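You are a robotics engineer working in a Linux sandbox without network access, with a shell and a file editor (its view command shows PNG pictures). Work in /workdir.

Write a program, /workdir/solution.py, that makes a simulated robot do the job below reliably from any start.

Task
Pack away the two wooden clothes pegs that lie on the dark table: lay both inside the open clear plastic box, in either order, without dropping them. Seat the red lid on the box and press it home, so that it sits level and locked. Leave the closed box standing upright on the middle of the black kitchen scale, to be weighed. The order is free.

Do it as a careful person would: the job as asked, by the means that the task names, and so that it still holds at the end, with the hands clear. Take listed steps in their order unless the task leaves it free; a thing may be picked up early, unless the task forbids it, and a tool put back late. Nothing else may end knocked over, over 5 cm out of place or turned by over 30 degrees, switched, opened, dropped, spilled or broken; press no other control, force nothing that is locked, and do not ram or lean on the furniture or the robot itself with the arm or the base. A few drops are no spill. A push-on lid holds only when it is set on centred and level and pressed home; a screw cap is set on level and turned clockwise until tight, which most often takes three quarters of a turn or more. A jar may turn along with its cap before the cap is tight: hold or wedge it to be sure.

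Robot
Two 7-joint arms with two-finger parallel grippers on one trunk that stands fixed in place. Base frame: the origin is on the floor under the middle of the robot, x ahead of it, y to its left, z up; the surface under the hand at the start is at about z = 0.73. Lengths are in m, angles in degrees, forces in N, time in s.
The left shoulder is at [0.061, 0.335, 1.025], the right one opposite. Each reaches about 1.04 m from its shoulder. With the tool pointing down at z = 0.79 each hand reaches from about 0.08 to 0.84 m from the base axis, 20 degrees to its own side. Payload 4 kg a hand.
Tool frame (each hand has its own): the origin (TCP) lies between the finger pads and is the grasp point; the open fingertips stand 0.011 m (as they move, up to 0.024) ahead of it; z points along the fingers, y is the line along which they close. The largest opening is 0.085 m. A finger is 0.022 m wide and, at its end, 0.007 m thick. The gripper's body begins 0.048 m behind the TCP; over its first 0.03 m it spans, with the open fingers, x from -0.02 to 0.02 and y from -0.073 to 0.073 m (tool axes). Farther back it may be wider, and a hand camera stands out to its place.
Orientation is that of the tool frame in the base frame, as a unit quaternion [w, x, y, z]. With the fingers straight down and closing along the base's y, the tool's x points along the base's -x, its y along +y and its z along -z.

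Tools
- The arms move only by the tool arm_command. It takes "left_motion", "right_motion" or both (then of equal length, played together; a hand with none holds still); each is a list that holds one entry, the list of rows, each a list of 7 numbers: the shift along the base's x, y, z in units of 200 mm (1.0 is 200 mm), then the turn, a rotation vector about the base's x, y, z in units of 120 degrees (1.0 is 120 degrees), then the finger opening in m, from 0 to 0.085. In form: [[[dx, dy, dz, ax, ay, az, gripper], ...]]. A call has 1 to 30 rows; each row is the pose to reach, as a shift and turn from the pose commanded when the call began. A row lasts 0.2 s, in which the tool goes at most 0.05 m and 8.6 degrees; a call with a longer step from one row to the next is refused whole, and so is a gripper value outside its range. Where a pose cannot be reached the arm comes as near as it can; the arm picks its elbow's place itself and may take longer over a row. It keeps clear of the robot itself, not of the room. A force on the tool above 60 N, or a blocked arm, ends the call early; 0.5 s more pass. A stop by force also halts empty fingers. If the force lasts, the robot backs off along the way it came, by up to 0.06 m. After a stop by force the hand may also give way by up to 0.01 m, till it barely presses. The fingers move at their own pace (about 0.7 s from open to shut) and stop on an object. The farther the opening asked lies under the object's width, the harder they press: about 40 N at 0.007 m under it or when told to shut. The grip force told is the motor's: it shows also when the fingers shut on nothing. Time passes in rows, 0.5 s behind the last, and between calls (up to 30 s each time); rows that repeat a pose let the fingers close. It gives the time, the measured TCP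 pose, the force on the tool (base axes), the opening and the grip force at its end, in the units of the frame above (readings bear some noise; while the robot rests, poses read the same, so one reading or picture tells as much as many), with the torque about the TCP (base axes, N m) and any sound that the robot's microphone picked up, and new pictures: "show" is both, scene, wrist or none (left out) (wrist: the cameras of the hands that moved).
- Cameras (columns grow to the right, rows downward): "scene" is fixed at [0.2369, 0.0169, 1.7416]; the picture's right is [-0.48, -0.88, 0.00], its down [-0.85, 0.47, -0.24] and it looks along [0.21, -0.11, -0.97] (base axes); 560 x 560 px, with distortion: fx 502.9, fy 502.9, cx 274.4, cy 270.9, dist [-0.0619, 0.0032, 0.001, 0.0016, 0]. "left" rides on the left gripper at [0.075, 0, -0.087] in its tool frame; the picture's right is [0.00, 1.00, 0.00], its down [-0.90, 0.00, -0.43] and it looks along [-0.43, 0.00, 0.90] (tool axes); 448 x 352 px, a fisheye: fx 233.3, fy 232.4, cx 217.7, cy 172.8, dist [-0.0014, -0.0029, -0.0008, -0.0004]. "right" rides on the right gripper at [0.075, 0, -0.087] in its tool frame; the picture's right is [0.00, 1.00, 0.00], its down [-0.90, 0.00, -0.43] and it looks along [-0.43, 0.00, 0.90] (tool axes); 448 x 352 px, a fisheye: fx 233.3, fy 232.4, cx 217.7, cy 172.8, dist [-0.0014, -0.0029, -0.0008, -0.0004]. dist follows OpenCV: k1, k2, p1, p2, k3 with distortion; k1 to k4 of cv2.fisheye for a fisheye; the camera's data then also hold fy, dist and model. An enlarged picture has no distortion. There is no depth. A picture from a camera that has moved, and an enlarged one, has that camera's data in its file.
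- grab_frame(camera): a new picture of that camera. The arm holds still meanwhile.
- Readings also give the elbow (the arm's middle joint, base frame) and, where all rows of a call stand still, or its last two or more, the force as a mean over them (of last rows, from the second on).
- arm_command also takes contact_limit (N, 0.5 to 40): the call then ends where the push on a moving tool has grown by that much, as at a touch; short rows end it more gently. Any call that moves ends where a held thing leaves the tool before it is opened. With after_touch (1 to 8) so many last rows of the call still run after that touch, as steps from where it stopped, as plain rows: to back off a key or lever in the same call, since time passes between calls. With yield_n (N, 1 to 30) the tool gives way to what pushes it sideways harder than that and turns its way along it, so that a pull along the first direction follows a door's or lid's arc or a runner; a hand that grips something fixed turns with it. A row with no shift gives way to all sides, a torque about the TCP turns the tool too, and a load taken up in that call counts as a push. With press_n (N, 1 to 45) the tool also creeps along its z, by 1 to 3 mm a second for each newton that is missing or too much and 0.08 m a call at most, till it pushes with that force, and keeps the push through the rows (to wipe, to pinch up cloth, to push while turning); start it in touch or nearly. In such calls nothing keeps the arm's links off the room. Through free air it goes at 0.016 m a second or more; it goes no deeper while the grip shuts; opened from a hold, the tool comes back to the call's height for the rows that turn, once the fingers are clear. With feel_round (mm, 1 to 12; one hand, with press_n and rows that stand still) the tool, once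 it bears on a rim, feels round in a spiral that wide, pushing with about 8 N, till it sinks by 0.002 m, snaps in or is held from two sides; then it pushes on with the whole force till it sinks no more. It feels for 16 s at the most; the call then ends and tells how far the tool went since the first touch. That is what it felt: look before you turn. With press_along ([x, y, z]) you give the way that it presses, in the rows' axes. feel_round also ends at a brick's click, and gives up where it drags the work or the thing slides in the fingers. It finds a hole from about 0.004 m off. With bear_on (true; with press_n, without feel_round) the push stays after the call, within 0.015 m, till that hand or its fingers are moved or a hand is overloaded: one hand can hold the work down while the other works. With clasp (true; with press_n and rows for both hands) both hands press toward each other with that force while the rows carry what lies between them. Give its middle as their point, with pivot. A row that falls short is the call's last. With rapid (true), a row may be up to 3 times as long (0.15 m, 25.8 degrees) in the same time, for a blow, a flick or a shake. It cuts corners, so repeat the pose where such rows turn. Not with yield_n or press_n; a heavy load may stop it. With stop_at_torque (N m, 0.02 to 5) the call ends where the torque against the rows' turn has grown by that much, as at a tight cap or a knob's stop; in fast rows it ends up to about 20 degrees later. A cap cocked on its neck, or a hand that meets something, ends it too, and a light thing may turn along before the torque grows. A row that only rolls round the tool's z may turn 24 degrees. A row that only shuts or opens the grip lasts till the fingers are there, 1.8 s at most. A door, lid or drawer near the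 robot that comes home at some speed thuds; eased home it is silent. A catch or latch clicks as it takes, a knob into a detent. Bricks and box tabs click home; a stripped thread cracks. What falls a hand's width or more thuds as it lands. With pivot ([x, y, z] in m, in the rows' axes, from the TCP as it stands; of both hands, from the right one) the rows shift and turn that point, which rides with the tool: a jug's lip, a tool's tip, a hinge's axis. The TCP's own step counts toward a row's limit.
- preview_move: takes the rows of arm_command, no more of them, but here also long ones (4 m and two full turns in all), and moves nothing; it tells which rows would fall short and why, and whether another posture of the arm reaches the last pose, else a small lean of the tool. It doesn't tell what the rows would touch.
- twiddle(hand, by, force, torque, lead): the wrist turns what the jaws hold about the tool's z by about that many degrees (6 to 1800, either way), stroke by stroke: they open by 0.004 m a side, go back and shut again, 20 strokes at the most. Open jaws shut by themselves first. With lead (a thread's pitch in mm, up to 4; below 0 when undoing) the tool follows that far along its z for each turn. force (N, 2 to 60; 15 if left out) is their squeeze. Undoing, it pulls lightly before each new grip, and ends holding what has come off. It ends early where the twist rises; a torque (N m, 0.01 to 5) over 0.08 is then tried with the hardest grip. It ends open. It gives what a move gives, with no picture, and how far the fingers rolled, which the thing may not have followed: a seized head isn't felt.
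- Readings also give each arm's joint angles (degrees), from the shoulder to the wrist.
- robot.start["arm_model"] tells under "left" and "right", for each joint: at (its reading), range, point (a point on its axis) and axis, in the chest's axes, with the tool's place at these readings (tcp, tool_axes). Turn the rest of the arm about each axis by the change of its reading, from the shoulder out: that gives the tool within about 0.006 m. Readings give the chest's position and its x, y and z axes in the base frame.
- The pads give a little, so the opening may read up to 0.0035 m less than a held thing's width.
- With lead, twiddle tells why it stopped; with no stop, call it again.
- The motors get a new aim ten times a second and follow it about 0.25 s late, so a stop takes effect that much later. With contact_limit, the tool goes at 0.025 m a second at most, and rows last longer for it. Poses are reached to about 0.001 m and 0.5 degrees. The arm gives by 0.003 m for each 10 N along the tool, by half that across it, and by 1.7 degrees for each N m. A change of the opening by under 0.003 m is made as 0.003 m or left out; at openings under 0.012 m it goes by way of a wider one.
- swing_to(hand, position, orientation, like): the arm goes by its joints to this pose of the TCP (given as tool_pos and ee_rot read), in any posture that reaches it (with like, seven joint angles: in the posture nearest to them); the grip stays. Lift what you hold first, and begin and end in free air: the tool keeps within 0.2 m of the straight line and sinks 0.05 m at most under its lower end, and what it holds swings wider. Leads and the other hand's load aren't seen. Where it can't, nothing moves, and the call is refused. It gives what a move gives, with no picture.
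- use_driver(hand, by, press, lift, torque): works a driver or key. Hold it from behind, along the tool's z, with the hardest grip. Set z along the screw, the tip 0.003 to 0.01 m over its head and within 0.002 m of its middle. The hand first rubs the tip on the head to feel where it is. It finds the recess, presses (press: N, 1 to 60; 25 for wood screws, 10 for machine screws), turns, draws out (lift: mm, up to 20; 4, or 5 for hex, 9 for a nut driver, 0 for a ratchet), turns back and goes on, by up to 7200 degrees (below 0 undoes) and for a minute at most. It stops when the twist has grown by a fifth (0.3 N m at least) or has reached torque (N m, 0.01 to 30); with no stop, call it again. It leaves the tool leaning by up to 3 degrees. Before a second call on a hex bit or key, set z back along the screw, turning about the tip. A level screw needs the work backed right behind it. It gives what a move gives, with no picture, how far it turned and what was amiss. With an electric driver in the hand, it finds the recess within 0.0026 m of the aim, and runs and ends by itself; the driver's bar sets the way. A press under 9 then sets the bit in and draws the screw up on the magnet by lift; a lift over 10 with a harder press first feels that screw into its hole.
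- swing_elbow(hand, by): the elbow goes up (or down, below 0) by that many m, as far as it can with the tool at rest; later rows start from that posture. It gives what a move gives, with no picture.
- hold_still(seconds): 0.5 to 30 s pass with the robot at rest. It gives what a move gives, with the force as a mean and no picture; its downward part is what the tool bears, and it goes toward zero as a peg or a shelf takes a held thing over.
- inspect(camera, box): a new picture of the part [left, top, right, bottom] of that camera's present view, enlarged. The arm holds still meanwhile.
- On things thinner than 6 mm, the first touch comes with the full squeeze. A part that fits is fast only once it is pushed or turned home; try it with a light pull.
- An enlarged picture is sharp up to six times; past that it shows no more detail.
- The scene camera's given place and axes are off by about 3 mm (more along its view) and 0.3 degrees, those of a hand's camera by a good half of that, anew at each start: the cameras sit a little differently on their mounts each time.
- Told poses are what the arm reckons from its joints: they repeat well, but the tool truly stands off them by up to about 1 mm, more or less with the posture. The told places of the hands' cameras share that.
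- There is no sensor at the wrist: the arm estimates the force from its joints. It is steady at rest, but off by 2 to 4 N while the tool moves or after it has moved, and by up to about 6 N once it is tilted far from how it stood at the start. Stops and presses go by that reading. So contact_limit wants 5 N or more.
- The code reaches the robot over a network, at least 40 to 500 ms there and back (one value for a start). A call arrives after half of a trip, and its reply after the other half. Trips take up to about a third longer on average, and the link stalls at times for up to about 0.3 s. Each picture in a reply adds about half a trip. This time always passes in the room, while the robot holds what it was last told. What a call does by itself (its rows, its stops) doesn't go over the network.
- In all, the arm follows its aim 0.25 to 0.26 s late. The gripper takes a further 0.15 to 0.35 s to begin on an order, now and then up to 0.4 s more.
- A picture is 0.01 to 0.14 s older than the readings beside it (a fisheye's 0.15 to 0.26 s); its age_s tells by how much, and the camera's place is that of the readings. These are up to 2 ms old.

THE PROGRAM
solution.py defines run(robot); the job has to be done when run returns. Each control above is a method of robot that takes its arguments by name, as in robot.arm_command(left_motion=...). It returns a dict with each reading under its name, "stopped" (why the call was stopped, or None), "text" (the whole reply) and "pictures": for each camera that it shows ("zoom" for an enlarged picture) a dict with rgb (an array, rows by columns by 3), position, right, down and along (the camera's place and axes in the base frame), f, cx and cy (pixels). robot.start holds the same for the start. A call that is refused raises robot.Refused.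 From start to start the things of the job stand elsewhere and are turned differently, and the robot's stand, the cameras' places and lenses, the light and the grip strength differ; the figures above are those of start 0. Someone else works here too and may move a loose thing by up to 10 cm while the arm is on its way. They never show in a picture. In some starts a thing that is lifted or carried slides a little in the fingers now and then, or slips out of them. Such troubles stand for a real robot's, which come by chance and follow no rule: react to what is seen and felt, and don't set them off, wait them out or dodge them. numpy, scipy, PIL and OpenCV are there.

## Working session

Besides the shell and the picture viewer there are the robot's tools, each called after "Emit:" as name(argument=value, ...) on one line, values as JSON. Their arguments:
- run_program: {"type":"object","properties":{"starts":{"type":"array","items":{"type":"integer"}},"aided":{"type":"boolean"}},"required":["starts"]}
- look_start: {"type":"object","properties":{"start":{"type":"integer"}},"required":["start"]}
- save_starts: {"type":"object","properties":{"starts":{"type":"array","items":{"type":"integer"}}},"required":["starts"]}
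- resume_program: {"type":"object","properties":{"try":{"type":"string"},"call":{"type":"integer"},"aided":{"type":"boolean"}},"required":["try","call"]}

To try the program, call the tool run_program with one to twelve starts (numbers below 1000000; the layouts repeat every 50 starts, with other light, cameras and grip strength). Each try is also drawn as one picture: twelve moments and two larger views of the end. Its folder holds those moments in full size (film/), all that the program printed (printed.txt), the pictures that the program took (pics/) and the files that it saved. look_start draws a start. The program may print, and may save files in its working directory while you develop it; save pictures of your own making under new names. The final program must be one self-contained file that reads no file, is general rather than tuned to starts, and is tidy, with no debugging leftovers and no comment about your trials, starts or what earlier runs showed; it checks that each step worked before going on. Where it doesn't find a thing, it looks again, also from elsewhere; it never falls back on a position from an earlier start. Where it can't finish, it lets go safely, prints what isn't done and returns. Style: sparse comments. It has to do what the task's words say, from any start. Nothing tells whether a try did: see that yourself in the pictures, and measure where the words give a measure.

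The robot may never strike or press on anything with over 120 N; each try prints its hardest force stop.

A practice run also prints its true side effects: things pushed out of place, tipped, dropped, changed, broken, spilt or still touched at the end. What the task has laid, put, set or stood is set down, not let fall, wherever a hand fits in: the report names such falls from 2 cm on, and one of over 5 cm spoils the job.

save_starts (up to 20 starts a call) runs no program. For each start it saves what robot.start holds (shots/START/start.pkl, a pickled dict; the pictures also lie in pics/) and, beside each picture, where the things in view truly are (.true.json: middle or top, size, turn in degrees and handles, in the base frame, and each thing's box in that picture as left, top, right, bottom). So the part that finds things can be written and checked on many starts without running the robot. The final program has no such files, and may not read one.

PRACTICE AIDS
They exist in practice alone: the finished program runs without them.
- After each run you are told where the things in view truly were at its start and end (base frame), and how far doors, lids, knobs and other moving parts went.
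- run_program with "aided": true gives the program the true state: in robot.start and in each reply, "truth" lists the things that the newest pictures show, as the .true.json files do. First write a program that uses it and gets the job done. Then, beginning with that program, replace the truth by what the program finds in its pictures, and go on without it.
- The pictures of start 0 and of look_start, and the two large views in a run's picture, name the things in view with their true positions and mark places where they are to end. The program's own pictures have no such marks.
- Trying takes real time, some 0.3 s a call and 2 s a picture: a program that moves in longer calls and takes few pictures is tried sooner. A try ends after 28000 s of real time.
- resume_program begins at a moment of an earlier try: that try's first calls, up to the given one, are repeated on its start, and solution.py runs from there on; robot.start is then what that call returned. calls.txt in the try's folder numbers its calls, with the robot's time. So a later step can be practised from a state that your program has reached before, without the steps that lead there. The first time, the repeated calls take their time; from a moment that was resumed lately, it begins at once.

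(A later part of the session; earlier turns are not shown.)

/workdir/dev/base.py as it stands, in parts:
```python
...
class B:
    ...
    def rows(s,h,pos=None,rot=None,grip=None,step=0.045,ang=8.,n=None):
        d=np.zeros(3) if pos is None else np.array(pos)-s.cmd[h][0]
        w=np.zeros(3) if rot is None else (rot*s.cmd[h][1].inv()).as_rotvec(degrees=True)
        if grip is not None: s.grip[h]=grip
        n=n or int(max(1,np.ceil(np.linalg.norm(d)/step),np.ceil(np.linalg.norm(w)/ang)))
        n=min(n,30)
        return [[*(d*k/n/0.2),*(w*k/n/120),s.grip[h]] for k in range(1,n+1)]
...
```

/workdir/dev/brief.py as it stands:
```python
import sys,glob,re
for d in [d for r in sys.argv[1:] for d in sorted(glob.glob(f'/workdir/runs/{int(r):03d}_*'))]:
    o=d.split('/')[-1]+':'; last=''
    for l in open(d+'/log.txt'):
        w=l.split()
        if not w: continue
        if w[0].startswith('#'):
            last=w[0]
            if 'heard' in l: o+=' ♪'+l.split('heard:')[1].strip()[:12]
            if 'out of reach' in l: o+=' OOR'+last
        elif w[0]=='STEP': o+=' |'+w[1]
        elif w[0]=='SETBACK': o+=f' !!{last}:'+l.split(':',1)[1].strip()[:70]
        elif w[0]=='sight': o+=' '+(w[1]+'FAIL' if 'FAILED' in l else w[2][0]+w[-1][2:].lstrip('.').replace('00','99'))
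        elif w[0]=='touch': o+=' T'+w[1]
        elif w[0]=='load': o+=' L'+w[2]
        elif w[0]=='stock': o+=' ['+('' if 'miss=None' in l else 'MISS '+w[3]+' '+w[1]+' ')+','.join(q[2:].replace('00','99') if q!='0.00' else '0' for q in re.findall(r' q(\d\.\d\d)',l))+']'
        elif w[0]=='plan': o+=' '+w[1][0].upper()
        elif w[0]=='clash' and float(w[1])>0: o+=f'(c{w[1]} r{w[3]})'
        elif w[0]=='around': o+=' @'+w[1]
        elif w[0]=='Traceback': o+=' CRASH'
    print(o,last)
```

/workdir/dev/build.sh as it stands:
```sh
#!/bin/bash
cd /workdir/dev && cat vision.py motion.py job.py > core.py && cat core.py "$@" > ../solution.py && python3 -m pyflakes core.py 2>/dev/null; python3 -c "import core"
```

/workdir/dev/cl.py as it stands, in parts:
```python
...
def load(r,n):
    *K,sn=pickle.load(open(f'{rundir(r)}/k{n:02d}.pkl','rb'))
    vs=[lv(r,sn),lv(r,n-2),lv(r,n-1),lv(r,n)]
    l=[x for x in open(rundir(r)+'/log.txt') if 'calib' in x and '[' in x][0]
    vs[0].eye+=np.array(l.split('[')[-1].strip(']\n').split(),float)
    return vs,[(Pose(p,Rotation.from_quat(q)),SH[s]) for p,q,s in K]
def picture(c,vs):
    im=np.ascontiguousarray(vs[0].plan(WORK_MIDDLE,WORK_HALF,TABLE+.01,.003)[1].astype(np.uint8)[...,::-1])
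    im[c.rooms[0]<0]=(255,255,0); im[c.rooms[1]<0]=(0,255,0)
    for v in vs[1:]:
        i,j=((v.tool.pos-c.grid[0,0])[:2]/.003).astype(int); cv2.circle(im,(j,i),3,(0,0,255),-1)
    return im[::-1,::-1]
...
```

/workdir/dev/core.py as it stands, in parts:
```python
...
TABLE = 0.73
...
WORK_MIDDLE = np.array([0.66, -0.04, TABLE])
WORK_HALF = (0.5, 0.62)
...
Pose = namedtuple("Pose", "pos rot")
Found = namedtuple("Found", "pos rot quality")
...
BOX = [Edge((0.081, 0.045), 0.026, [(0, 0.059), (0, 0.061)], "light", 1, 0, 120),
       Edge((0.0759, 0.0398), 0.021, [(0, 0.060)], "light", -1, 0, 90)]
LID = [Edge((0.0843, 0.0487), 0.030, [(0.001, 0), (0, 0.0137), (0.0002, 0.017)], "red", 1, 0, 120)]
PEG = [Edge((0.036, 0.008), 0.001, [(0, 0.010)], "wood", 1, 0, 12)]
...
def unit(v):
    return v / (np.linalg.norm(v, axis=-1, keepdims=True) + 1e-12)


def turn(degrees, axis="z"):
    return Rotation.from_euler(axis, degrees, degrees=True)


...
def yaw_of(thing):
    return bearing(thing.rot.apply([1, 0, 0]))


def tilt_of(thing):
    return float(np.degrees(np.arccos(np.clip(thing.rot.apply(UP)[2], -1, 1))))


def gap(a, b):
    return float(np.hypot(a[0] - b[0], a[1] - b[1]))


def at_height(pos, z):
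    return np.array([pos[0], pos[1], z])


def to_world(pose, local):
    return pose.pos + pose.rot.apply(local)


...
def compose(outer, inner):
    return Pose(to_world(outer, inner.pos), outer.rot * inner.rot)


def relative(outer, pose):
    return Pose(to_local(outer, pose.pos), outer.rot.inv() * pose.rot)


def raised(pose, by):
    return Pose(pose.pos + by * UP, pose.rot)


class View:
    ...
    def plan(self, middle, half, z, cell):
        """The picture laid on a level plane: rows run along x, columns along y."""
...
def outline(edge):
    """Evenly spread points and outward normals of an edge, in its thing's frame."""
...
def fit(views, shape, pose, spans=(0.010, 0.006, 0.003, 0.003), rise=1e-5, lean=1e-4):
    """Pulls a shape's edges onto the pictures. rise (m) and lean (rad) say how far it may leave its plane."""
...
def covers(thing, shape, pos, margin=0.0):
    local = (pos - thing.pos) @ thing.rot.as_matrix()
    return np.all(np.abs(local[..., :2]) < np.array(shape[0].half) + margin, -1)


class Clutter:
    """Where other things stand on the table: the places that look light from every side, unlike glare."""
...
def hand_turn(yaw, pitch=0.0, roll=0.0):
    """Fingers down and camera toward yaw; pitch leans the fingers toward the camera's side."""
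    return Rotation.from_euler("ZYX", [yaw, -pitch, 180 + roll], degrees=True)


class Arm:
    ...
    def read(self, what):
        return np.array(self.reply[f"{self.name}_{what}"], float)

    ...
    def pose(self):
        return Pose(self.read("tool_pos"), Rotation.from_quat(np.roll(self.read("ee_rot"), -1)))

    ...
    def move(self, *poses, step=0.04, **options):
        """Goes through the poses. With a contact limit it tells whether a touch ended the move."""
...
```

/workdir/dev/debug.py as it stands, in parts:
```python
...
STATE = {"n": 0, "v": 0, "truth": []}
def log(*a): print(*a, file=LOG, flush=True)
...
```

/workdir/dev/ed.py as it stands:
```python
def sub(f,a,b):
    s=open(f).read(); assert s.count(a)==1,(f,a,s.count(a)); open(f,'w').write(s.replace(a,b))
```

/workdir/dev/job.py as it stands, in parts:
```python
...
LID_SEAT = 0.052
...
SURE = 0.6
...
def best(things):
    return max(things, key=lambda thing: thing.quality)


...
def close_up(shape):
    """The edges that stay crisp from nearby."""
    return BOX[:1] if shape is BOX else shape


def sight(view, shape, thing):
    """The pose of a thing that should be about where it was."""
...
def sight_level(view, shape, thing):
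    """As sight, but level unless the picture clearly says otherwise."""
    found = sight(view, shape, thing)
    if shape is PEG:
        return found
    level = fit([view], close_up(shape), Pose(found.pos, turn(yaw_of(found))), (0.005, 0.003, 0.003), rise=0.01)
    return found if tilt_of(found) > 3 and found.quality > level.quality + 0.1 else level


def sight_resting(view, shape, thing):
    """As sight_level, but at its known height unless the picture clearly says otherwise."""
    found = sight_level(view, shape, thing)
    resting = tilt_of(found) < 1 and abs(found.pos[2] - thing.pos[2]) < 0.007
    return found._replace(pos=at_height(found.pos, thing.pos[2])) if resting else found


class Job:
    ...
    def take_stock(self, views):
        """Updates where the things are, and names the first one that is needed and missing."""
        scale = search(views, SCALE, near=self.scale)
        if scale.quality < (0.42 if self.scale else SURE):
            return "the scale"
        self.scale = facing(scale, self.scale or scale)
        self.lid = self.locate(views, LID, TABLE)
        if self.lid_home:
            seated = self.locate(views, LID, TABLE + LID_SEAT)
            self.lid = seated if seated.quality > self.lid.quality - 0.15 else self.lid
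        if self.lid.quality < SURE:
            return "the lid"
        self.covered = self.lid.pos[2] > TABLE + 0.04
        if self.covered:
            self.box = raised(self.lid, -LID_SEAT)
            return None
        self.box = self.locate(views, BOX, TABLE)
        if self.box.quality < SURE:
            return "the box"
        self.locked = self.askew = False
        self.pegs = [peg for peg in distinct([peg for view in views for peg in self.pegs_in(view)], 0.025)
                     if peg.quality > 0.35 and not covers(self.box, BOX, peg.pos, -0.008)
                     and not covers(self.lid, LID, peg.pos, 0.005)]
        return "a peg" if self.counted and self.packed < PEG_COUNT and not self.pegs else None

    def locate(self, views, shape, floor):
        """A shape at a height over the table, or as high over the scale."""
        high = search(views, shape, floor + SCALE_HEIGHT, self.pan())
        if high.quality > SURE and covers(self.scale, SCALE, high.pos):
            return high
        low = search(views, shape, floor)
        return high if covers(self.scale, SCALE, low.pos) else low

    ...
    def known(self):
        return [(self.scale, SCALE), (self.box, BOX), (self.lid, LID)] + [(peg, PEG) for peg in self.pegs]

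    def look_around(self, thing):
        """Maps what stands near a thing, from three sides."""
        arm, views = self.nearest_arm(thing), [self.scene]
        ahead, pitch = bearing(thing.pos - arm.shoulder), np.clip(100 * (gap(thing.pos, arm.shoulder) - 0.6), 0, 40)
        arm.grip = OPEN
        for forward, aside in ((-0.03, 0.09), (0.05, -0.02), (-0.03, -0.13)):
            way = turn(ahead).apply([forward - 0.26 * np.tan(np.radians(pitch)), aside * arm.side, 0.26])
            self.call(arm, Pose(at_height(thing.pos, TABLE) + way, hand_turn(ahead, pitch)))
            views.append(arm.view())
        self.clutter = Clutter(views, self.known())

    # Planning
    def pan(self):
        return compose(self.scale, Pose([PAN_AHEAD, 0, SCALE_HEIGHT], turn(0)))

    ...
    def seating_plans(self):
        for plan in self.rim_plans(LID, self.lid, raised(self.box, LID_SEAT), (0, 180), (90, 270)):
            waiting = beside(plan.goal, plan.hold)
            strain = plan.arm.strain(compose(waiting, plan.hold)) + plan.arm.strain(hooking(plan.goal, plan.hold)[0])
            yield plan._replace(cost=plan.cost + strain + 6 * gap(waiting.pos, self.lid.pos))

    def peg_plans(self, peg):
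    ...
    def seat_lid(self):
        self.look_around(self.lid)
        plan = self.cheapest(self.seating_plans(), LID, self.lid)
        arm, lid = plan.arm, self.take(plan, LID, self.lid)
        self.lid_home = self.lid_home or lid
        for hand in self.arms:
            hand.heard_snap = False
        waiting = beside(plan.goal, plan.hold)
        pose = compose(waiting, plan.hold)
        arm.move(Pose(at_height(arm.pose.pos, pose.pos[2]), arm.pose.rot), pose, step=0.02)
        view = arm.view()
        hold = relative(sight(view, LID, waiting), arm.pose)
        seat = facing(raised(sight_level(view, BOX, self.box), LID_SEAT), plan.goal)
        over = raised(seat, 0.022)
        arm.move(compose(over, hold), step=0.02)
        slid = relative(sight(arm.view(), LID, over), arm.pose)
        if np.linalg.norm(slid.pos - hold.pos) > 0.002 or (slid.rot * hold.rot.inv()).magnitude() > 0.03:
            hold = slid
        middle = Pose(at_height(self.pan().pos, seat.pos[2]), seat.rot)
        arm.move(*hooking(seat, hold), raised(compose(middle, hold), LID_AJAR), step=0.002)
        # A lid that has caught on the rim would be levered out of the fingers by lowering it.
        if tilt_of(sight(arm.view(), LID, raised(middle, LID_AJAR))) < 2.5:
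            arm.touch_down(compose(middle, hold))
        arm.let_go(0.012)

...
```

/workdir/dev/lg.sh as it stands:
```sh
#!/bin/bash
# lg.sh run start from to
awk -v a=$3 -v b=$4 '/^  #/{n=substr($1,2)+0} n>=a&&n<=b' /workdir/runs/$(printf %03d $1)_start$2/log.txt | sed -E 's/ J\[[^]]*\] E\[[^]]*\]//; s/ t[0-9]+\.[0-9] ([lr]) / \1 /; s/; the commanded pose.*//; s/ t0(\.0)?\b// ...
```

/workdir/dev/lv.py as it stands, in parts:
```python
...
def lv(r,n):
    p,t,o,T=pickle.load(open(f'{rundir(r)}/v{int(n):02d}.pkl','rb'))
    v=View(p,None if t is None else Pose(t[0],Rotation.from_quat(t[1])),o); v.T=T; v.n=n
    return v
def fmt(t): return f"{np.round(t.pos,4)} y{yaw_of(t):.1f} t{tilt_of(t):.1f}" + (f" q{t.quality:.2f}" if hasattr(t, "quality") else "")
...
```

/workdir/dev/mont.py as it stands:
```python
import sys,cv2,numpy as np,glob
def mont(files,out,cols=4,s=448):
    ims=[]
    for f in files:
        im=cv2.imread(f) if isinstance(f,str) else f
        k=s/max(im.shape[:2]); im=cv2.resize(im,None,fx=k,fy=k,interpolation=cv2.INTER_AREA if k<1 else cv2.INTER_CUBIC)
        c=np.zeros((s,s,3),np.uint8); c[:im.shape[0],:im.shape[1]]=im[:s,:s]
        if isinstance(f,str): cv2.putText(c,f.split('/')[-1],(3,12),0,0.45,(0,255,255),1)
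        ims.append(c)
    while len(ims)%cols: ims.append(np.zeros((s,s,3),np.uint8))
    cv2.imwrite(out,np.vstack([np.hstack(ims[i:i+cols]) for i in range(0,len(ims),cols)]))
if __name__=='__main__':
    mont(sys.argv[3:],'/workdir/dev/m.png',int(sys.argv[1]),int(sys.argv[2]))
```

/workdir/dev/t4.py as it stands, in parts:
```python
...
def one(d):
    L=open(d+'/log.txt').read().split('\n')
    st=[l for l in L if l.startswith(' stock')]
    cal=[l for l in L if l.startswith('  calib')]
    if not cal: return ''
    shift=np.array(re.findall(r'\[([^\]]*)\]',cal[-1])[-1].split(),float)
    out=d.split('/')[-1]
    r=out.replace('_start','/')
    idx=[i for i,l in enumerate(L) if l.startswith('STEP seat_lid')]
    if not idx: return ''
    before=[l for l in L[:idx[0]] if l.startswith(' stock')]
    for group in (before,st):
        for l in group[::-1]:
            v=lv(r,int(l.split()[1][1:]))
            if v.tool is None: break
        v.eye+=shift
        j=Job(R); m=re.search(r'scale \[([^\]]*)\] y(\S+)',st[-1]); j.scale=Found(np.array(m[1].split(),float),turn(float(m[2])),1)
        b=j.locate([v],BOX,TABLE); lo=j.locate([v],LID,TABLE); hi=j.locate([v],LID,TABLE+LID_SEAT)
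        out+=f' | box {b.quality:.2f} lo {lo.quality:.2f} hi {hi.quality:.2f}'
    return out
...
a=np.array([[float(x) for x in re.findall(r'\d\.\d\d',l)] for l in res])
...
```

```bash
cd /workdir/dev && python3 - <<'E'
s=open('t4.py').read()
s=s.replace("out+=f' | box {b.quality:.2f} lo {lo.quality:.2f} hi {hi.quality:.2f}'","out+=f' | box {b.quality:.2f} lo {lo.quality:.2f} hi {hi.quality:.2f} at {np.rint((b.pos-j.pan().pos)*1000).astype(int)}'")
s+="\nfor i in np.argsort(-a[:,3])[:6]: print(res[i])\nprint(np.sort(a[:,5])[:8]); print(np.sort(a[:,0])[:8])\n"
open('t4.py','w').write(s)
E
python3 t4.py | tail -8
cat > t5.py <<'E'
from lv import *
for r,vs,g in (('32/55',(57,58,59),Pose(np.array([0.4143,0.1843,0.73]),turn(174))),('32/56',(47,48,49),Pose(np.array([0.4397,0.1875,0.73]),turn(175))),('32/50',(48,49,50),None),('32/57',(48,49,50),None),('32/55',(66,67,68),None),('32/55',(90,91,92),None),('32/55',(101,102,103),None),('32/56',(54,55,56),None)):
    V=[lv(r,n) for n in vs]
    T=[x for v in V for x in v.T if x['name']=='lid'][0]
    g=g or Pose(np.array([*T['centre'][:2],0.73])+[.004,-.004,0],turn(T['yaw']))
    print(r,T['centre'],T['yaw'],T['tilt'])
    for spans in ((0.01,0.006,0.003,0.003),(0.02,0.015,0.01,0.006,0.003,0.003)):
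        f=fit(V,LID,g,spans,rise=0.05,lean=0.5); print('   ',fmt(f),to_world(f,[0,0,0.0085]))
E
python3 t5.py
```

```text
016_start6 | box 0.69 lo 1.00 hi 0.43 at [ 1 -1  0] | box 0.60 lo 0.63 hi 0.99 at [-15   3   0]
031_start41 | box 0.98 lo 1.00 hi 0.42 at [1 0 0] | box 0.51 lo 0.64 hi 0.99 at [-187 -372  -18]
031_start47 | box 0.89 lo 0.98 hi 0.47 at [-2  1  0] | box 0.42 lo 0.59 hi 1.00 at [-301 -479  -18]
020_start25 | box 0.70 lo 1.00 hi 0.42 at [-2 -1  0] | box 0.38 lo 0.54 hi 1.00 at [365 172 -18]
016_start3 | box 0.72 lo 0.99 hi 0.45 at [ 0 -3  0] | box 0.37 lo 0.57 hi 1.00 at [442 146 -18]
020_start34 | box 0.90 lo 1.00 hi 0.43 at [-1  1  0] | box 0.36 lo 0.61 hi 1.00 at [-160  148  -18]
[0.76 0.91 0.95 0.95 0.96 0.97 0.98 0.99]
[0.6  0.64 0.65 0.69 0.69 0.7  0.72 0.74]
32/55 [0.42, 0.183, 0.754] 173.0 9
    [0.4226 0.1807 0.7483] y173.3 t11.5 q0.92 [0.4227 0.1824 0.7566]
    [0.4226 0.1807 0.7483] y173.3 t11.7 q0.92 [0.4227 0.1824 0.7567]
32/56 [0.441, 0.187, 0.752] 173.0 15
    [0.4449 0.184  0.7442] y173.1 t16.1 q0.94 [0.4454 0.1863 0.7524]
    [0.4449 0.184  0.7444] y173.1 t16.4 q0.95 [0.4454 0.1864 0.7525]
32/50 [0.347, 0.177, 0.743] 172.0 3
    [0.3493 0.1763 0.7377] y171.8 t4.4 q0.96 [0.3499 0.1761 0.7461]
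    [0.3493 0.1762 0.7377] y171.7 t4.0 q0.96 [0.3499 0.176  0.7461]
32/57 [0.309, 0.265, 0.738] -177.0 0
    [0.3081 0.263  0.7308] y-176.5 t2.0 q1.00 [0.3081 0.2633 0.7393]
    [0.3081 0.2629 0.731 ] y-176.5 t2.4 q1.00 [0.3081 0.2633 0.7395]
32/55 [0.42, 0.183, 0.754] 173.0 9
    [0.4225 0.1808 0.7482] y173.3 t11.8 q0.91 [0.4226 0.1825 0.7565]
    [0.4225 0.1808 0.7483] y173.3 t11.8 q0.91 [0.4227 0.1825 0.7566]
32/55 [0.423, 0.193, 0.753] 175.0 16
    [0.4244 0.1897 0.7466] y175.2 t16.5 q1.00 [0.4248 0.192  0.7547]
    [0.4245 0.1897 0.7466] y175.2 t16.4 q1.00 [0.4249 0.192  0.7548]
32/55 [0.422, 0.191, 0.752] 178.0 15
    [0.4241 0.1881 0.7461] y177.9 t15.9 q0.99 [0.4245 0.1904 0.7542]
    [0.4241 0.1882 0.7461] y177.9 t16.0 q1.00 [0.4245 0.1905 0.7543]
32/56 [0.441, 0.187, 0.752] 173.0 15
    [0.445  0.1842 0.7441] y173.1 t16.2 q0.94 [0.4455 0.1866 0.7522]
    [0.4449 0.1843 0.7445] y173.2 t16.6 q0.93 [0.4455 0.1867 0.7526]
```

```bash
cd /workdir/dev && python3 - <<'E'
from ed import sub
sub('job.py','''        self.lid = self.locate(views, LID, TABLE)
        if self.lid_home:
            seated = self.locate(views, LID, TABLE + LID_SEAT)
            self.lid = seated if seated.quality > self.lid.quality - 0.15 else self.lid
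        if self.lid.quality < SURE:
            return "the lid"
        self.covered = self.lid.pos[2] > TABLE + 0.04
        if self.covered:
            self.box = raised(self.lid, -LID_SEAT)
            return None
        self.box = self.locate(views, BOX, TABLE)
        if self.box.quality < SURE:
            return "the box"
        self.locked = self.askew = False
''','''        box, lid = self.locate(views, BOX, TABLE), self.locate(views, LID, TABLE)
        if self.lid_home:
            seated = self.locate(views, LID, TABLE + LID_SEAT)
            next_to_box = box.quality > SURE and 0.06 < gap(box.pos, seated.pos) < 0.25
            if seated.quality > max(SURE, lid.quality - 0.15) and not next_to_box:
                self.box, self.lid, self.covered = raised(seated, -LID_SEAT), seated, True
                return None
        if min(box.quality, lid.quality) < SURE:
            return "the lid" if lid.quality < SURE else "the box"
        self.box, self.lid = box, lid
        self.covered = self.locked = self.askew = False
''')
sub('job.py','''    """As sight, but level unless the picture clearly says otherwise."""
    found = sight(view, shape, thing)
    if shape is PEG:
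        return found
    level = fit([view], close_up(shape), Pose(found.pos, turn(yaw_of(found))), (0.005, 0.003, 0.003), rise=0.01)
    return found if tilt_of(found) > 3 and found.quality > level.quality + 0.1 else level
''','''    """As sight, but as level as it was unless the picture clearly says otherwise."""
    found = sight(view, shape, thing)
    if shape is PEG:
        return found
    level = Pose(found.pos, turn(yaw_of(found) - yaw_of(thing)) * thing.rot)
    level = fit([view], close_up(shape), level, (0.005, 0.003, 0.003), rise=0.01)
    return found if tilt_of(relative(level, found)) > 3 and found.quality > level.quality + 0.1 else level
''')
sub('job.py','resting = tilt_of(found) < 1 and','resting = tilt_of(relative(thing, found)) < 1 and')
sub('job.py','''        self.clutter = Clutter(views, self.known())
''','''        if self.lid_home and thing is self.lid:
            self.lid = best([fit(views[1:], LID, thing, rise=0.05, lean=0.5), thing._replace(quality=SURE)])
        self.clutter = Clutter(views, self.known())
''')
sub('job.py','"""Maps what stands near a thing, from three sides."""','"""From three sides, maps what stands near a thing, and how a lid lies that has left its first place."""')
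sub('job.py','''            yield plan._replace(cost=plan.cost + strain + 6 * gap(waiting.pos, self.lid.pos))
''','''            cramped = covers(self.box, BOX, to_world(self.lid, plan.hold.pos), 0.065)
            yield plan._replace(cost=plan.cost + strain + 6 * gap(waiting.pos, self.lid.pos) + 20 * cramped)
''')
sub('job.py','''        pose = compose(waiting, plan.hold)
        arm.move(Pose(at_height(arm.pose.pos, pose.pos[2]), arm.pose.rot), pose, step=0.02)
''','''        pose = compose(waiting, plan.hold)
        if covers(self.box, BOX, to_world(lid, outline(LID[0])[0]), 0.008).any():
            arm.move(Pose(arm.pose.pos + 0.02 * unit(at_height(lid.pos - self.box.pos, 0.03)), arm.pose.rot))
        arm.move(Pose(at_height(arm.pose.pos, pose.pos[2]), arm.pose.rot), pose, step=0.02)
''')
E
./build.sh debug.py fault.py; grep -E "plan|clash" ../runs/032_start52/log.txt | tail -2;  ./lg.sh 32 52 160 172 150 | grep "#"
```

```text
  plan right cost 5.48 hold [0.     0.043  0.0375] [180.   0. 180.] open 0.038 goal [ 0.5294 -0.0178  0.8   ] y179.3 t0.0
  clash 107.09 room -0.018
 #162 r n16 [0.309, 0.2221, 0.8021] [-179.5 0.0 0.2] F[ 0 -2 1] w0.038
 #165 r n10 [0.3089, 0.2222, 0.7728] [179.9 -0.1 0.1] F[1 0 1] w0.038
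 #166 r n15 [0.309, 0.2224, 0.7646] [179.9 -0.1 0.2] F[ 2 -1 1] w0.0385 stopped in row 12 (right hand): TOUCH
 #167 r n8 [0.309, 0.2226, 0.7645] [179.9 -0.1 0.2] F[ 1 -1 0] w0.0385 stopped in row 5 (right hand): TOUCH
 #168 r n1 [0.3087, 0.2226, 0.7653] [179.9 -0.1 0.1] F[ 2 0 -1] w0.038
 #171 r n3 [0.3087, 0.2226, 0.7664] [180.0 -0.0 -0.2] F[ 1 1 -1] w0.012
 #172 r n22 [0.4329, 0.1244, 0.8589] [79.0 0.2 -0.1] F[-1 0 -2] w0.0
```

```bash
cd /workdir/dev && cat cl.py; python3 brief.py 16 17 19 20 31 32 | grep -oE "^0[0-9]+_start[0-9]+|[a-z_]+ @v[0-9]+ [LR]\(c[0-9.]+ r[-0-9.]+\)" | awk '/^0/{s=$0;next}{split($3,a,"c"); if (a[2]+0>2.5) print s,$0}'
```

```text
from lv import *
import os
SH={'lid':LID,'box':BOX,'peg':PEG,'scale':SCALE}
def load(r,n):
    *K,sn=pickle.load(open(f'{rundir(r)}/k{n:02d}.pkl','rb'))
    vs=[lv(r,sn),lv(r,n-2),lv(r,n-1),lv(r,n)]
    l=[x for x in open(rundir(r)+'/log.txt') if 'calib' in x and '[' in x][0]
    vs[0].eye+=np.array(l.split('[')[-1].strip(']\n').split(),float)
    return vs,[(Pose(p,Rotation.from_quat(q)),SH[s]) for p,q,s in K]
def picture(c,vs):
    im=np.ascontiguousarray(vs[0].plan(WORK_MIDDLE,WORK_HALF,TABLE+.01,.003)[1].astype(np.uint8)[...,::-1])
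    im[c.rooms[0]<0]=(255,255,0); im[c.rooms[1]<0]=(0,255,0)
    for v in vs[1:]:
        i,j=((v.tool.pos-c.grid[0,0])[:2]/.003).astype(int); cv2.circle(im,(j,i),3,(0,0,255),-1)
    return im[::-1,::-1]
if __name__=='__main__':
    ims=[]
    for a in sys.argv[1:]:
        r,ns=a.split(':')
        for n in ns.split(','):
            vs,K=load(r,int(n)); ims.append(picture(Clutter(vs,K),vs))
    mont(ims,'m.png',4,414)
019_start11 pack_peg @v14 L(c2.59 r0.010)
020_start32 place_box @v8 R(c16.16 r-0.003)
020_start33 seat_lid @v40 L(c3.34 r0.012)
031_start43 seat_lid @v47 R(c17.15 r-0.003)
032_start52 seat_lid @v41 R(c107.09 r-0.018)
032_start53 place_box @v15 R(c6.06 r0.006)
```

```bash
cd /workdir/dev && cat > t6.py <<'E'
from cl import *
ims=[]
for r,n in (('32/52',41),('31/43',47),('20/32',8)):
    vs,K=load(r,n); c=Clutter(vs,K); ims.append(np.ascontiguousarray(picture(c,vs)))
    for v in vs[1:]:
        g,rgb,seen=v.plan(WORK_MIDDLE,WORK_HALF,TABLE+.01,.003)
        ims.append(np.ascontiguousarray((rgb*seen[...,None]).astype(np.uint8)[::-1,::-1,::-1]))
mont(ims,'m.png',4,414)
E
python3 t6.py
```

```text
(no output)
```

View /workdir/dev/m.png

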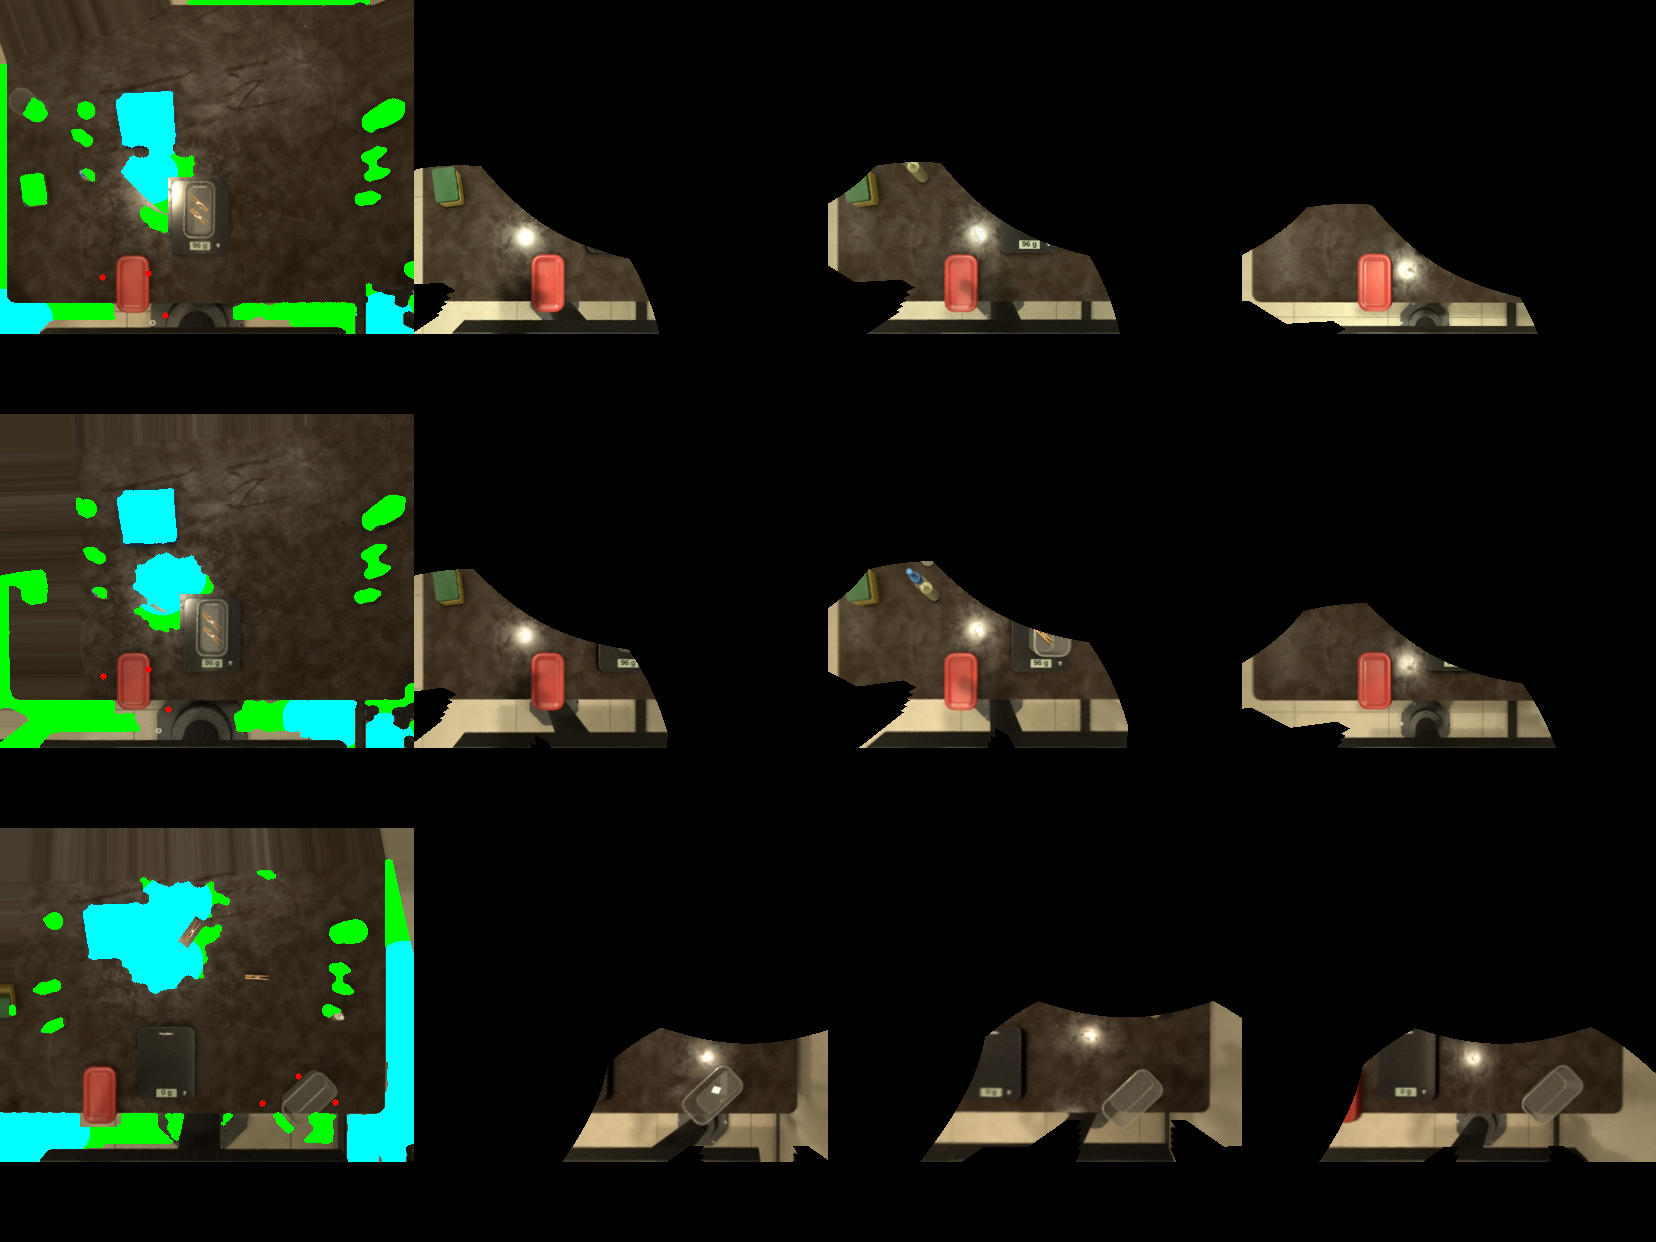

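```bash
cd /workdir/dev && python3 - <<'E'
from ed import sub
sub('job.py','''        for forward, aside in ((-0.03, 0.09), (0.05, -0.02), (-0.03, -0.13)):
''','''        for forward, aside, least_pitch in ((-0.03, 0.09, 0), (0.05, -0.02, 20), (-0.03, -0.13, 0)):
''')
sub('job.py','''+ way, hand_turn(ahead, pitch)))''','''+ way, hand_turn(ahead, max(pitch, least_pitch))))''')
E
cat > resume.py <<'E'


# ---- dev only: both pegs are in, the lid has left its first place
_ji = Job.__init__
def _ji2(s, robot):
    _ji(s, robot); s.brought = s.packed = 2; s.lid_home = Found(np.array([0.36, 0.28, TABLE]), turn(0), 1.0)
Job.__init__ = _ji2
E
./build.sh debug.py resume.py
```

```text
(no output)
```

Emit:
resume_program(try="032_start55", call=199, aided=true)

```text
start 55: the program ran to its end; ended at 726 s after 148 calls; force stops 0; side effects: none; picture: runs/033_start55/film.png
truly, at the start (base frame, m): clothes peg middle [0.768, 0.018, 0.735], turned 166.0 degrees; kit box middle [0.561, -0.257, 0.76], turned -84.0 degrees; clothes peg middle [0.82, -0.215, 0.735], turned -91.0 degrees; kitchen scale pan top [0.424, 0.08, 0.748], turned -90.0 degrees; white spray button middle [0.563, -0.405, 0.839], slid to -0.0 (shut 0.0, open 0.005); white spray head middle [0.563, -0.405, 0.807], turned 70.0 degrees; pink spray button middle [0.632, -0.431, 0.837], slid to -0.0 (shut 0.0, open 0.005); pink spray head middle [0.632, -0.431, 0.805], turned -140.0 degrees; white-topped spray bottle middle [0.563, -0.405, 0.777], turned 70.0 degrees; purple spray button middle [0.689, -0.423, 0.837], slid to -0.0 (shut 0.0, open 0.005); purple spray head middle [0.689, -0.423, 0.805], turned -30.0 degrees; pink-topped spray bottle middle [0.632, -0.431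, 0.776], turned -140.0 degrees; kitchen scale middle [0.406, 0.08, 0.739], turned -90.0 degrees; purple-topped spray bottle middle [0.689, -0.423, 0.776], turned -30.0 degrees; kitchen scale tare button middle [0.32, 0.025, 0.749], slid to -0.0 (shut 0.0, open 0.002); flip lid of the solution bottle middle [0.794, -0.438, 0.893], turned to -0.0 degrees (shut 0.0, open 150.0)
truly, at the end (base frame, m): clothes peg middle [0.405, 0.083, 0.757], turned -135.0 degrees; kit box middle [0.424, 0.079, 0.778], turned 179.0 degrees; clothes peg middle [0.442, 0.08, 0.757], turned -133.0 degrees; kitchen scale pan top [0.424, 0.08, 0.748], turned -90.0 degrees; blue spray button middle [0.526, 0.4, 0.837], slid to -0.0 (shut 0.0, open 0.005); white spray button middle [0.563, -0.405, 0.839], slid to -0.0 (shut 0.0, open 0.005); blue spray head middle [0.526, 0.4, 0.805], turned 0.0 degrees; white spray head middle [0.563, -0.405, 0.807], turned 70.0 degrees; blue-topped spray bottle middle [0.526, 0.4, 0.776], turned 0.0 degrees; pink spray button middle [0.632, -0.431, 0.837], slid to -0.0 (shut 0.0, open 0.005); white-topped spray bottle middle [0.563, -0.405, 0.777], turned 70.0 degrees; pink spray head middle [0.632, -0.431, 0.805], turned -140.0 degrees; green spray button middle [0.636, 0.42, 0.839], slid to -0.0 (shut 0.0, open 0.005); green spray head middle [0.636, 0.42, 0.807], turned -120.0 degrees; sponge middle [0.59, 0.57, 0.746]; pink-topped spray bottle middle [0.632, -0.431, 0.776], turned -140.0 degrees
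truly, parts that move: white spray button slides from 0 (shut) to 5 (open) mm: -0 at the start, -0 to -0 on the way, -0 at the end; pink spray button slides from 0 (shut) to 5 (open) mm: -0 at the start, -0 to -0 on the way, -0 at the end; purple spray button slides from 0 (shut) to 5 (open) mm: -0 at the start, -0 to -0 on the way, -0 at the end; kitchen scale tare button slides from 0 (shut) to 2 (open) mm: -0 at the start, -0 to -0 on the way, -0 at the end; flip lid of the solution bottle turns from 0 (shut) to 150 (open) degrees: -0 at the start, -0 to -0 on the way, -0 at the end; blue spray button slides from 0 (shut) to 5 (open) mm: -0 at the start, -0 to -0 on the way, -0 at the end; green spray button slides from 0 (shut) to 5 (open) mm: -0 at the start, -0 to -0 on the way, -0 at the end; dip tube of the green head turns from -32 (shut) to 32 (open) degrees: -0.1 at the start, -0.1 to -0.1 on the way, -0.1 at the end
Setback: the left hand is empty
Setback: the left hand is empty
Done.
```

Emit:
resume_program(try="032_start52", call=177, aided=true)

```text
start 52: the program ran to its end; ended at 515 s after 77 calls; force stops 0; side effects: none; picture: runs/034_start52/film.png
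truly, at the start (base frame, m): clothes peg middle [0.943, -0.024, 0.735], turned 114.0 degrees; kit box middle [0.361, -0.28, 0.76], turned -58.0 degrees; clothes peg middle [0.717, -0.006, 0.735], turned 87.0 degrees; kitchen scale pan top [0.528, -0.02, 0.748], turned -90.0 degrees; white spray button middle [0.562, -0.505, 0.839], slid to -0.0 (shut 0.0, open 0.005); white spray head middle [0.562, -0.505, 0.807], turned 70.0 degrees; pink spray button middle [0.632, -0.532, 0.837], slid to -0.0 (shut 0.0, open 0.005); kitchen scale tare button middle [0.424, -0.075, 0.749], slid to -0.0 (shut 0.0, open 0.002); pink spray head middle [0.632, -0.532, 0.805], turned -140.0 degrees; kitchen scale middle [0.51, -0.02, 0.739], turned -90.0 degrees; white-topped spray bottle middle [0.562, -0.505, 0.777], turned 70.0 degrees; purple spray button middle [0.689, -0.523, 0.837], slid to -0.0 (shut 0.0, open 0.005); lid middle [0.31, 0.18, 0.738], turned 180.0 degrees; purple spray head middle [0.689, -0.523, 0.805], turned -30.0 degrees; pink-topped spray bottle middle [0.632, -0.532, 0.776], turned -140.0 degrees; flip lid of the solution bottle middle [0.794, -0.539, 0.893], turned to -0.0 degrees (shut 0.0, open 150.0)
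truly, at the end (base frame, m): clothes peg middle [0.549, -0.014, 0.757], turned -133.0 degrees; kit box middle [0.529, -0.016, 0.778], turned 179.0 degrees; clothes peg middle [0.508, -0.017, 0.757], turned 48.0 degrees; kitchen scale pan top [0.528, -0.02, 0.748], turned -90.0 degrees; white spray button middle [0.562, -0.505, 0.839], slid to -0.0 (shut 0.0, open 0.005); white spray head middle [0.562, -0.505, 0.807], turned 70.0 degrees; white-topped spray bottle middle [0.562, -0.505, 0.777], turned 70.0 degrees; pink spray button middle [0.632, -0.532, 0.837], slid to -0.0 (shut 0.0, open 0.005); pink spray head middle [0.632, -0.532, 0.805], turned -140.0 degrees; sponge middle [0.59, 0.47, 0.746]; blue spray button middle [0.63, 0.3, 0.837], slid to -0.0 (shut 0.0, open 0.005); purple spray button middle [0.689, -0.523, 0.837], slid to -0.0 (shut 0.0, open 0.005); pink-topped spray bottle middle [0.632, -0.532, 0.776], turned -140.0 degrees; blue spray head middle [0.63, 0.3, 0.805], turned 0.0 degrees; purple spray head middle [0.689, -0.523, 0.805], turned -30.0 degrees; dip tube of the pink head middle [0.635, -0.53, 0.756], turned to -0.1 degrees (shut -32.0, open 32.0)
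truly, parts that move: white spray button slides from 0 (shut) to 5 (open) mm: -0 at the start, -0 to -0 on the way, -0 at the end; pink spray button slides from 0 (shut) to 5 (open) mm: -0 at the start, -0 to -0 on the way, -0 at the end; kitchen scale tare button slides from 0 (shut) to 2 (open) mm: -0 at the start, -0 to -0 on the way, -0 at the end; purple spray button slides from 0 (shut) to 5 (open) mm: -0 at the start, -0 to -0 on the way, -0 at the end; flip lid of the solution bottle turns from 0 (shut) to 150 (open) degrees: -0 at the start, -0 to -0 on the way, -0 at the end; blue spray button slides from 0 (shut) to 5 (open) mm: -0 at the start, -0 to -0 on the way, -0 at the end; green spray button slides from 0 (shut) to 5 (open) mm: -0 at the start, -0 to -0 on the way, -0 at the end; dip tube of the white head turns from -32 (shut) to 32 (open) degrees: -0.1 at the start, -0.1 to -0.1 on the way, -0.1 at the end
Done.
```

Emit:
resume_program(try="032_start56", call=163, aided=true)

```text
start 56: the program ran to its end; ended at 454 s after 67 calls; force stops 0; side effects: none; picture: runs/035_start56/film.png
truly, at the start (base frame, m): clothes peg middle [0.506, -0.044, 0.735], turned 176.0 degrees; kit box middle [0.646, -0.085, 0.76], turned -2.0 degrees; clothes peg middle [0.696, 0.007, 0.735], turned -149.0 degrees; kitchen scale pan top [0.428, 0.08, 0.748], turned -90.0 degrees; blue spray button middle [0.53, 0.4, 0.837], slid to -0.0 (shut 0.0, open 0.005); blue spray head middle [0.53, 0.4, 0.805], turned 0.0 degrees; lid middle [0.36, 0.28, 0.738], turned 180.0 degrees; kitchen scale middle [0.41, 0.08, 0.739], turned -90.0 degrees; kitchen scale tare button middle [0.324, 0.025, 0.749], slid to -0.0 (shut 0.0, open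 0.002); white spray button middle [0.612, -0.405, 0.839], slid to -0.0 (shut 0.0, open 0.005); blue-topped spray bottle middle [0.53, 0.4, 0.776], turned 0.0 degrees; white spray head middle [0.612, -0.405, 0.807], turned 70.0 degrees; green spray button middle [0.64, 0.42, 0.839], slid to -0.0 (shut 0.0, open 0.005); green spray head middle [0.64, 0.42, 0.807], turned -120.0 degrees; white-topped spray bottle middle [0.612, -0.405, 0.777], turned 70.0 degrees; pink spray button middle [0.682, -0.432, 0.837], slid to -0.0 (shut 0.0, open 0.005)
truly, at the end (base frame, m): clothes peg middle [0.447, 0.081, 0.757], turned -134.0 degrees; kit box middle [0.427, 0.08, 0.778], turned -2.0 degrees; clothes peg middle [0.407, 0.081, 0.757], turned -132.0 degrees; kitchen scale pan top [0.428, 0.08, 0.748], turned -90.0 degrees; blue spray button middle [0.53, 0.4, 0.837], slid to -0.0 (shut 0.0, open 0.005); blue spray head middle [0.53, 0.4, 0.805], turned 0.0 degrees; white spray button middle [0.612, -0.405, 0.839], slid to -0.0 (shut 0.0, open 0.005); white spray head middle [0.612, -0.405, 0.807], turned 70.0 degrees; blue-topped spray bottle middle [0.53, 0.4, 0.776], turned 0.0 degrees; white-topped spray bottle middle [0.612, -0.405, 0.777], turned 70.0 degrees; pink spray button middle [0.682, -0.432, 0.837], slid to -0.0 (shut 0.0, open 0.005); dip tube of the white head middle [0.612, -0.401, 0.756], turned to -0.1 degrees (shut -32.0, open 32.0); pink spray head middle [0.682, -0.432, 0.805], turned -140.0 degrees; green-topped spray bottle middle [0.64, 0.42, 0.777], turned -120.0 degrees; dip tube of the green head middle [0.639, 0.416, 0.756], turned to -0.1 degrees (shut -32.0, open 32.0); pink-topped spray bottle middle [0.682, -0.432, 0.776], turned -140.0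 degrees
truly, parts that move: blue spray button slides from 0 (shut) to 5 (open) mm: -0 at the start, -0 to -0 on the way, -0 at the end; kitchen scale tare button slides from 0 (shut) to 2 (open) mm: -0 at the start, -0 to -0 on the way, -0 at the end; white spray button slides from 0 (shut) to 5 (open) mm: -0 at the start, -0 to -0 on the way, -0 at the end; green spray button slides from 0 (shut) to 5 (open) mm: -0 at the start, -0 to -0 on the way, -0 at the end; pink spray button slides from 0 (shut) to 5 (open) mm: -0 at the start, -0 to -0 on the way, -0 at the end; dip tube of the green head turns from -32 (shut) to 32 (open) degrees: -0.1 at the start, -0.1 to -0.1 on the way, -0.1 at the end; dip tube of the white head turns from -32 (shut) to 32 (open) degrees: -0.1 at the start, -0.1 to -0.1 on the way, -0.1 at the end; purple spray button slides from 0 (shut) to 5 (open) mm: -0 at the start, -0 to -0 on the way, -0 at the end
Done.
```

```bash
cd /workdir/dev && python3 brief.py 33 34 35 | sed -E 's/ \[[0-9,]*\]//g; s/ [bpls][0-9]{2}//g'; n=$(python3 brief.py 33 | grep -oE '!!#[0-9]+' | head -1 | cut -c4-); ./lg.sh 33 55 $((n-14)) $((n+1)) 220 | sed -E 's/peg\[[^]]*\] y[^ ]*//g'
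```

```text
033_start55: [MISS scale v0 ] [MISS lid v1 73] |calibrate [MISS lid v7 58,99,76] |seat_lid @v11 L T-3.2 !!#47:the left hand is empty [MISS lid v15 59,98,93] |count_pegs L1.94 [MISS lid v18 60,98,76] |seat_lid @v22 L T-3.1 !!#83:the left hand is empty [MISS lid v26 58,97,94] |count_pegs L1.92 [MISS lid v29 58,98,78] |seat_lid @v33 L T-0.9 T0.2 |press_lid T0.1 ♪snap |None #147
034_start52: [MISS lid v0 75] [MISS lid v1 89] |calibrate [MISS lid v7 78,97,69] |seat_lid @v11 R T-1.0 T0.5 ♪snap |press_lid T-1.2 |None #76
035_start56: |calibrate |seat_lid @v8 L T-1.0 T0.2 |press_lid T0.3 ♪snap |None #66
 #35 l n8 [0.4252, 0.2308, 0.8846] [-6.7 1.0 -12.4] F[1 1 0] w0.0382
 TRUE  box[0.423, 0.08, 0.778] y179.0  lid[0.42, 0.183, 0.754] y173.0 t9
 sight v12 lid [0.4207 0.1809 0.7461] y173.3 t8.6 q1.00
 #38 l n16 [0.4256, 0.2297, 0.809] [-6.6 0.5 -12.4] F[-1 2 2] w0.0374
 TRUE  box[0.423, 0.08, 0.778] y179.0  lid[0.42, 0.183, 0.754] y173.0 t9
 sight v13 lid [0.4206 0.181 0.7461] y173.6 t7.8 q1.00
 #41 l n9 [0.4257, 0.2287, 0.7831] [-6.4 1.5 -8.0] F[0 1 2] w0.0382
 #42 l n15 [0.4253, 0.2289, 0.7723] [-6.5 1.0 -7.9] F[-2 2 2] w0.0382 stopped in row 13 (left hand): TOUCH
 #43 l n6 [0.4254, 0.2288, 0.7723] [-6.5 1.0 -7.8] F[-2 2 2] w0.0374 stopped in row 4 (left hand): TOUCH
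 touch -3.2 z=0.7723
 #44 l n1 [0.4252, 0.2286, 0.7733] [-6.5 1.0 -7.8] F[-3 0 1] w0.0382
 TRUE  box[0.423, 0.08, 0.778] y179.0  lid[0.423, 0.189, 0.753] y177.0 t16
 sight v14 lid [0.4223 0.1859 0.7451] y177.0 t13.5 q1.00
 #47 l n3 [0.4254, 0.2288, 0.7738] [-6.5 1.1 -7.7] F[0 2 3] w0.0
SETBACK <run_path>.Setback: the left hand is empty
 #48 l n3 [0.4256, 0.2291, 0.8242] [-6.5 1.1 -7.7] F[-2 1 0] w0.0
```

```bash
cd /workdir/dev && cat > fault.py <<'E'


# ---- dev only: lets one carried thing go, to exercise the recovery
_next = Job.next_step
def _next2(s):
    r = _next(s); STATE["step"] = r and r.__name__; STATE["job"] = s; return r
Job.next_step = _next2
class Faulty:
    def __init__(s, robot):
        s._r = robot; s.start = robot.start; s.Refused = robot.Refused
        s.rng = np.random.default_rng(int(np.asarray(robot.start["pictures"]["scene"]["rgb"]).sum()) + SALT)
        s.todo = {k: s.rng.uniform(*v) for k, v in RANGES.items()}
        log("FAULT planned", s.todo)
    def __getattr__(s, name): return getattr(s._r, name)
    def arm_command(s, **kw):
        key = "left_motion" if "left_motion" in kw else "right_motion"; rows = kw[key][0]; h = key[:-7]
        step = STATE.get("step")
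        if step in s.todo and rows[0][6] == 0 and len(rows) > 3:
            job = STATE["job"]; here = job.arms[h == "right"].pose.pos
            fine = np.array([np.interp(np.arange(1, len(rows) * 5 + 1) / 5, range(len(rows) + 1), np.r_[0, c]) for c in np.array(rows).T]).T
            near = [i for i, r in enumerate(fine) if gap(here + r[:3] * 0.2, job.pan().pos) < s.todo[step] and i > 5]
            if near:
                del s.todo[step]
                r = s._r.arm_command(**{**kw, key: [rows[:near[0] // 5] + [fine[near[0]].tolist()]]})
                s._r.arm_command(**{key: [[[0] * 6 + [r[h + "_width"] + 0.012]] * 3]})
                r = s._r.arm_command(**{key: [[[0] * 7] * 3]})
                log("FAULT done", r[h + "_tool_pos"]); print("fault", step)
                return r
        return s._r.arm_command(**kw)
_run2 = run
def run(robot): _run2(Faulty(robot))
SALT = 0
RANGES = {"place_box": (0.07, 0.16), "pack_peg": (0.03, 0.11)}
MAX_SETBACKS = 7
E
./build.sh debug.py fault.py
```

```text
(no output)
```

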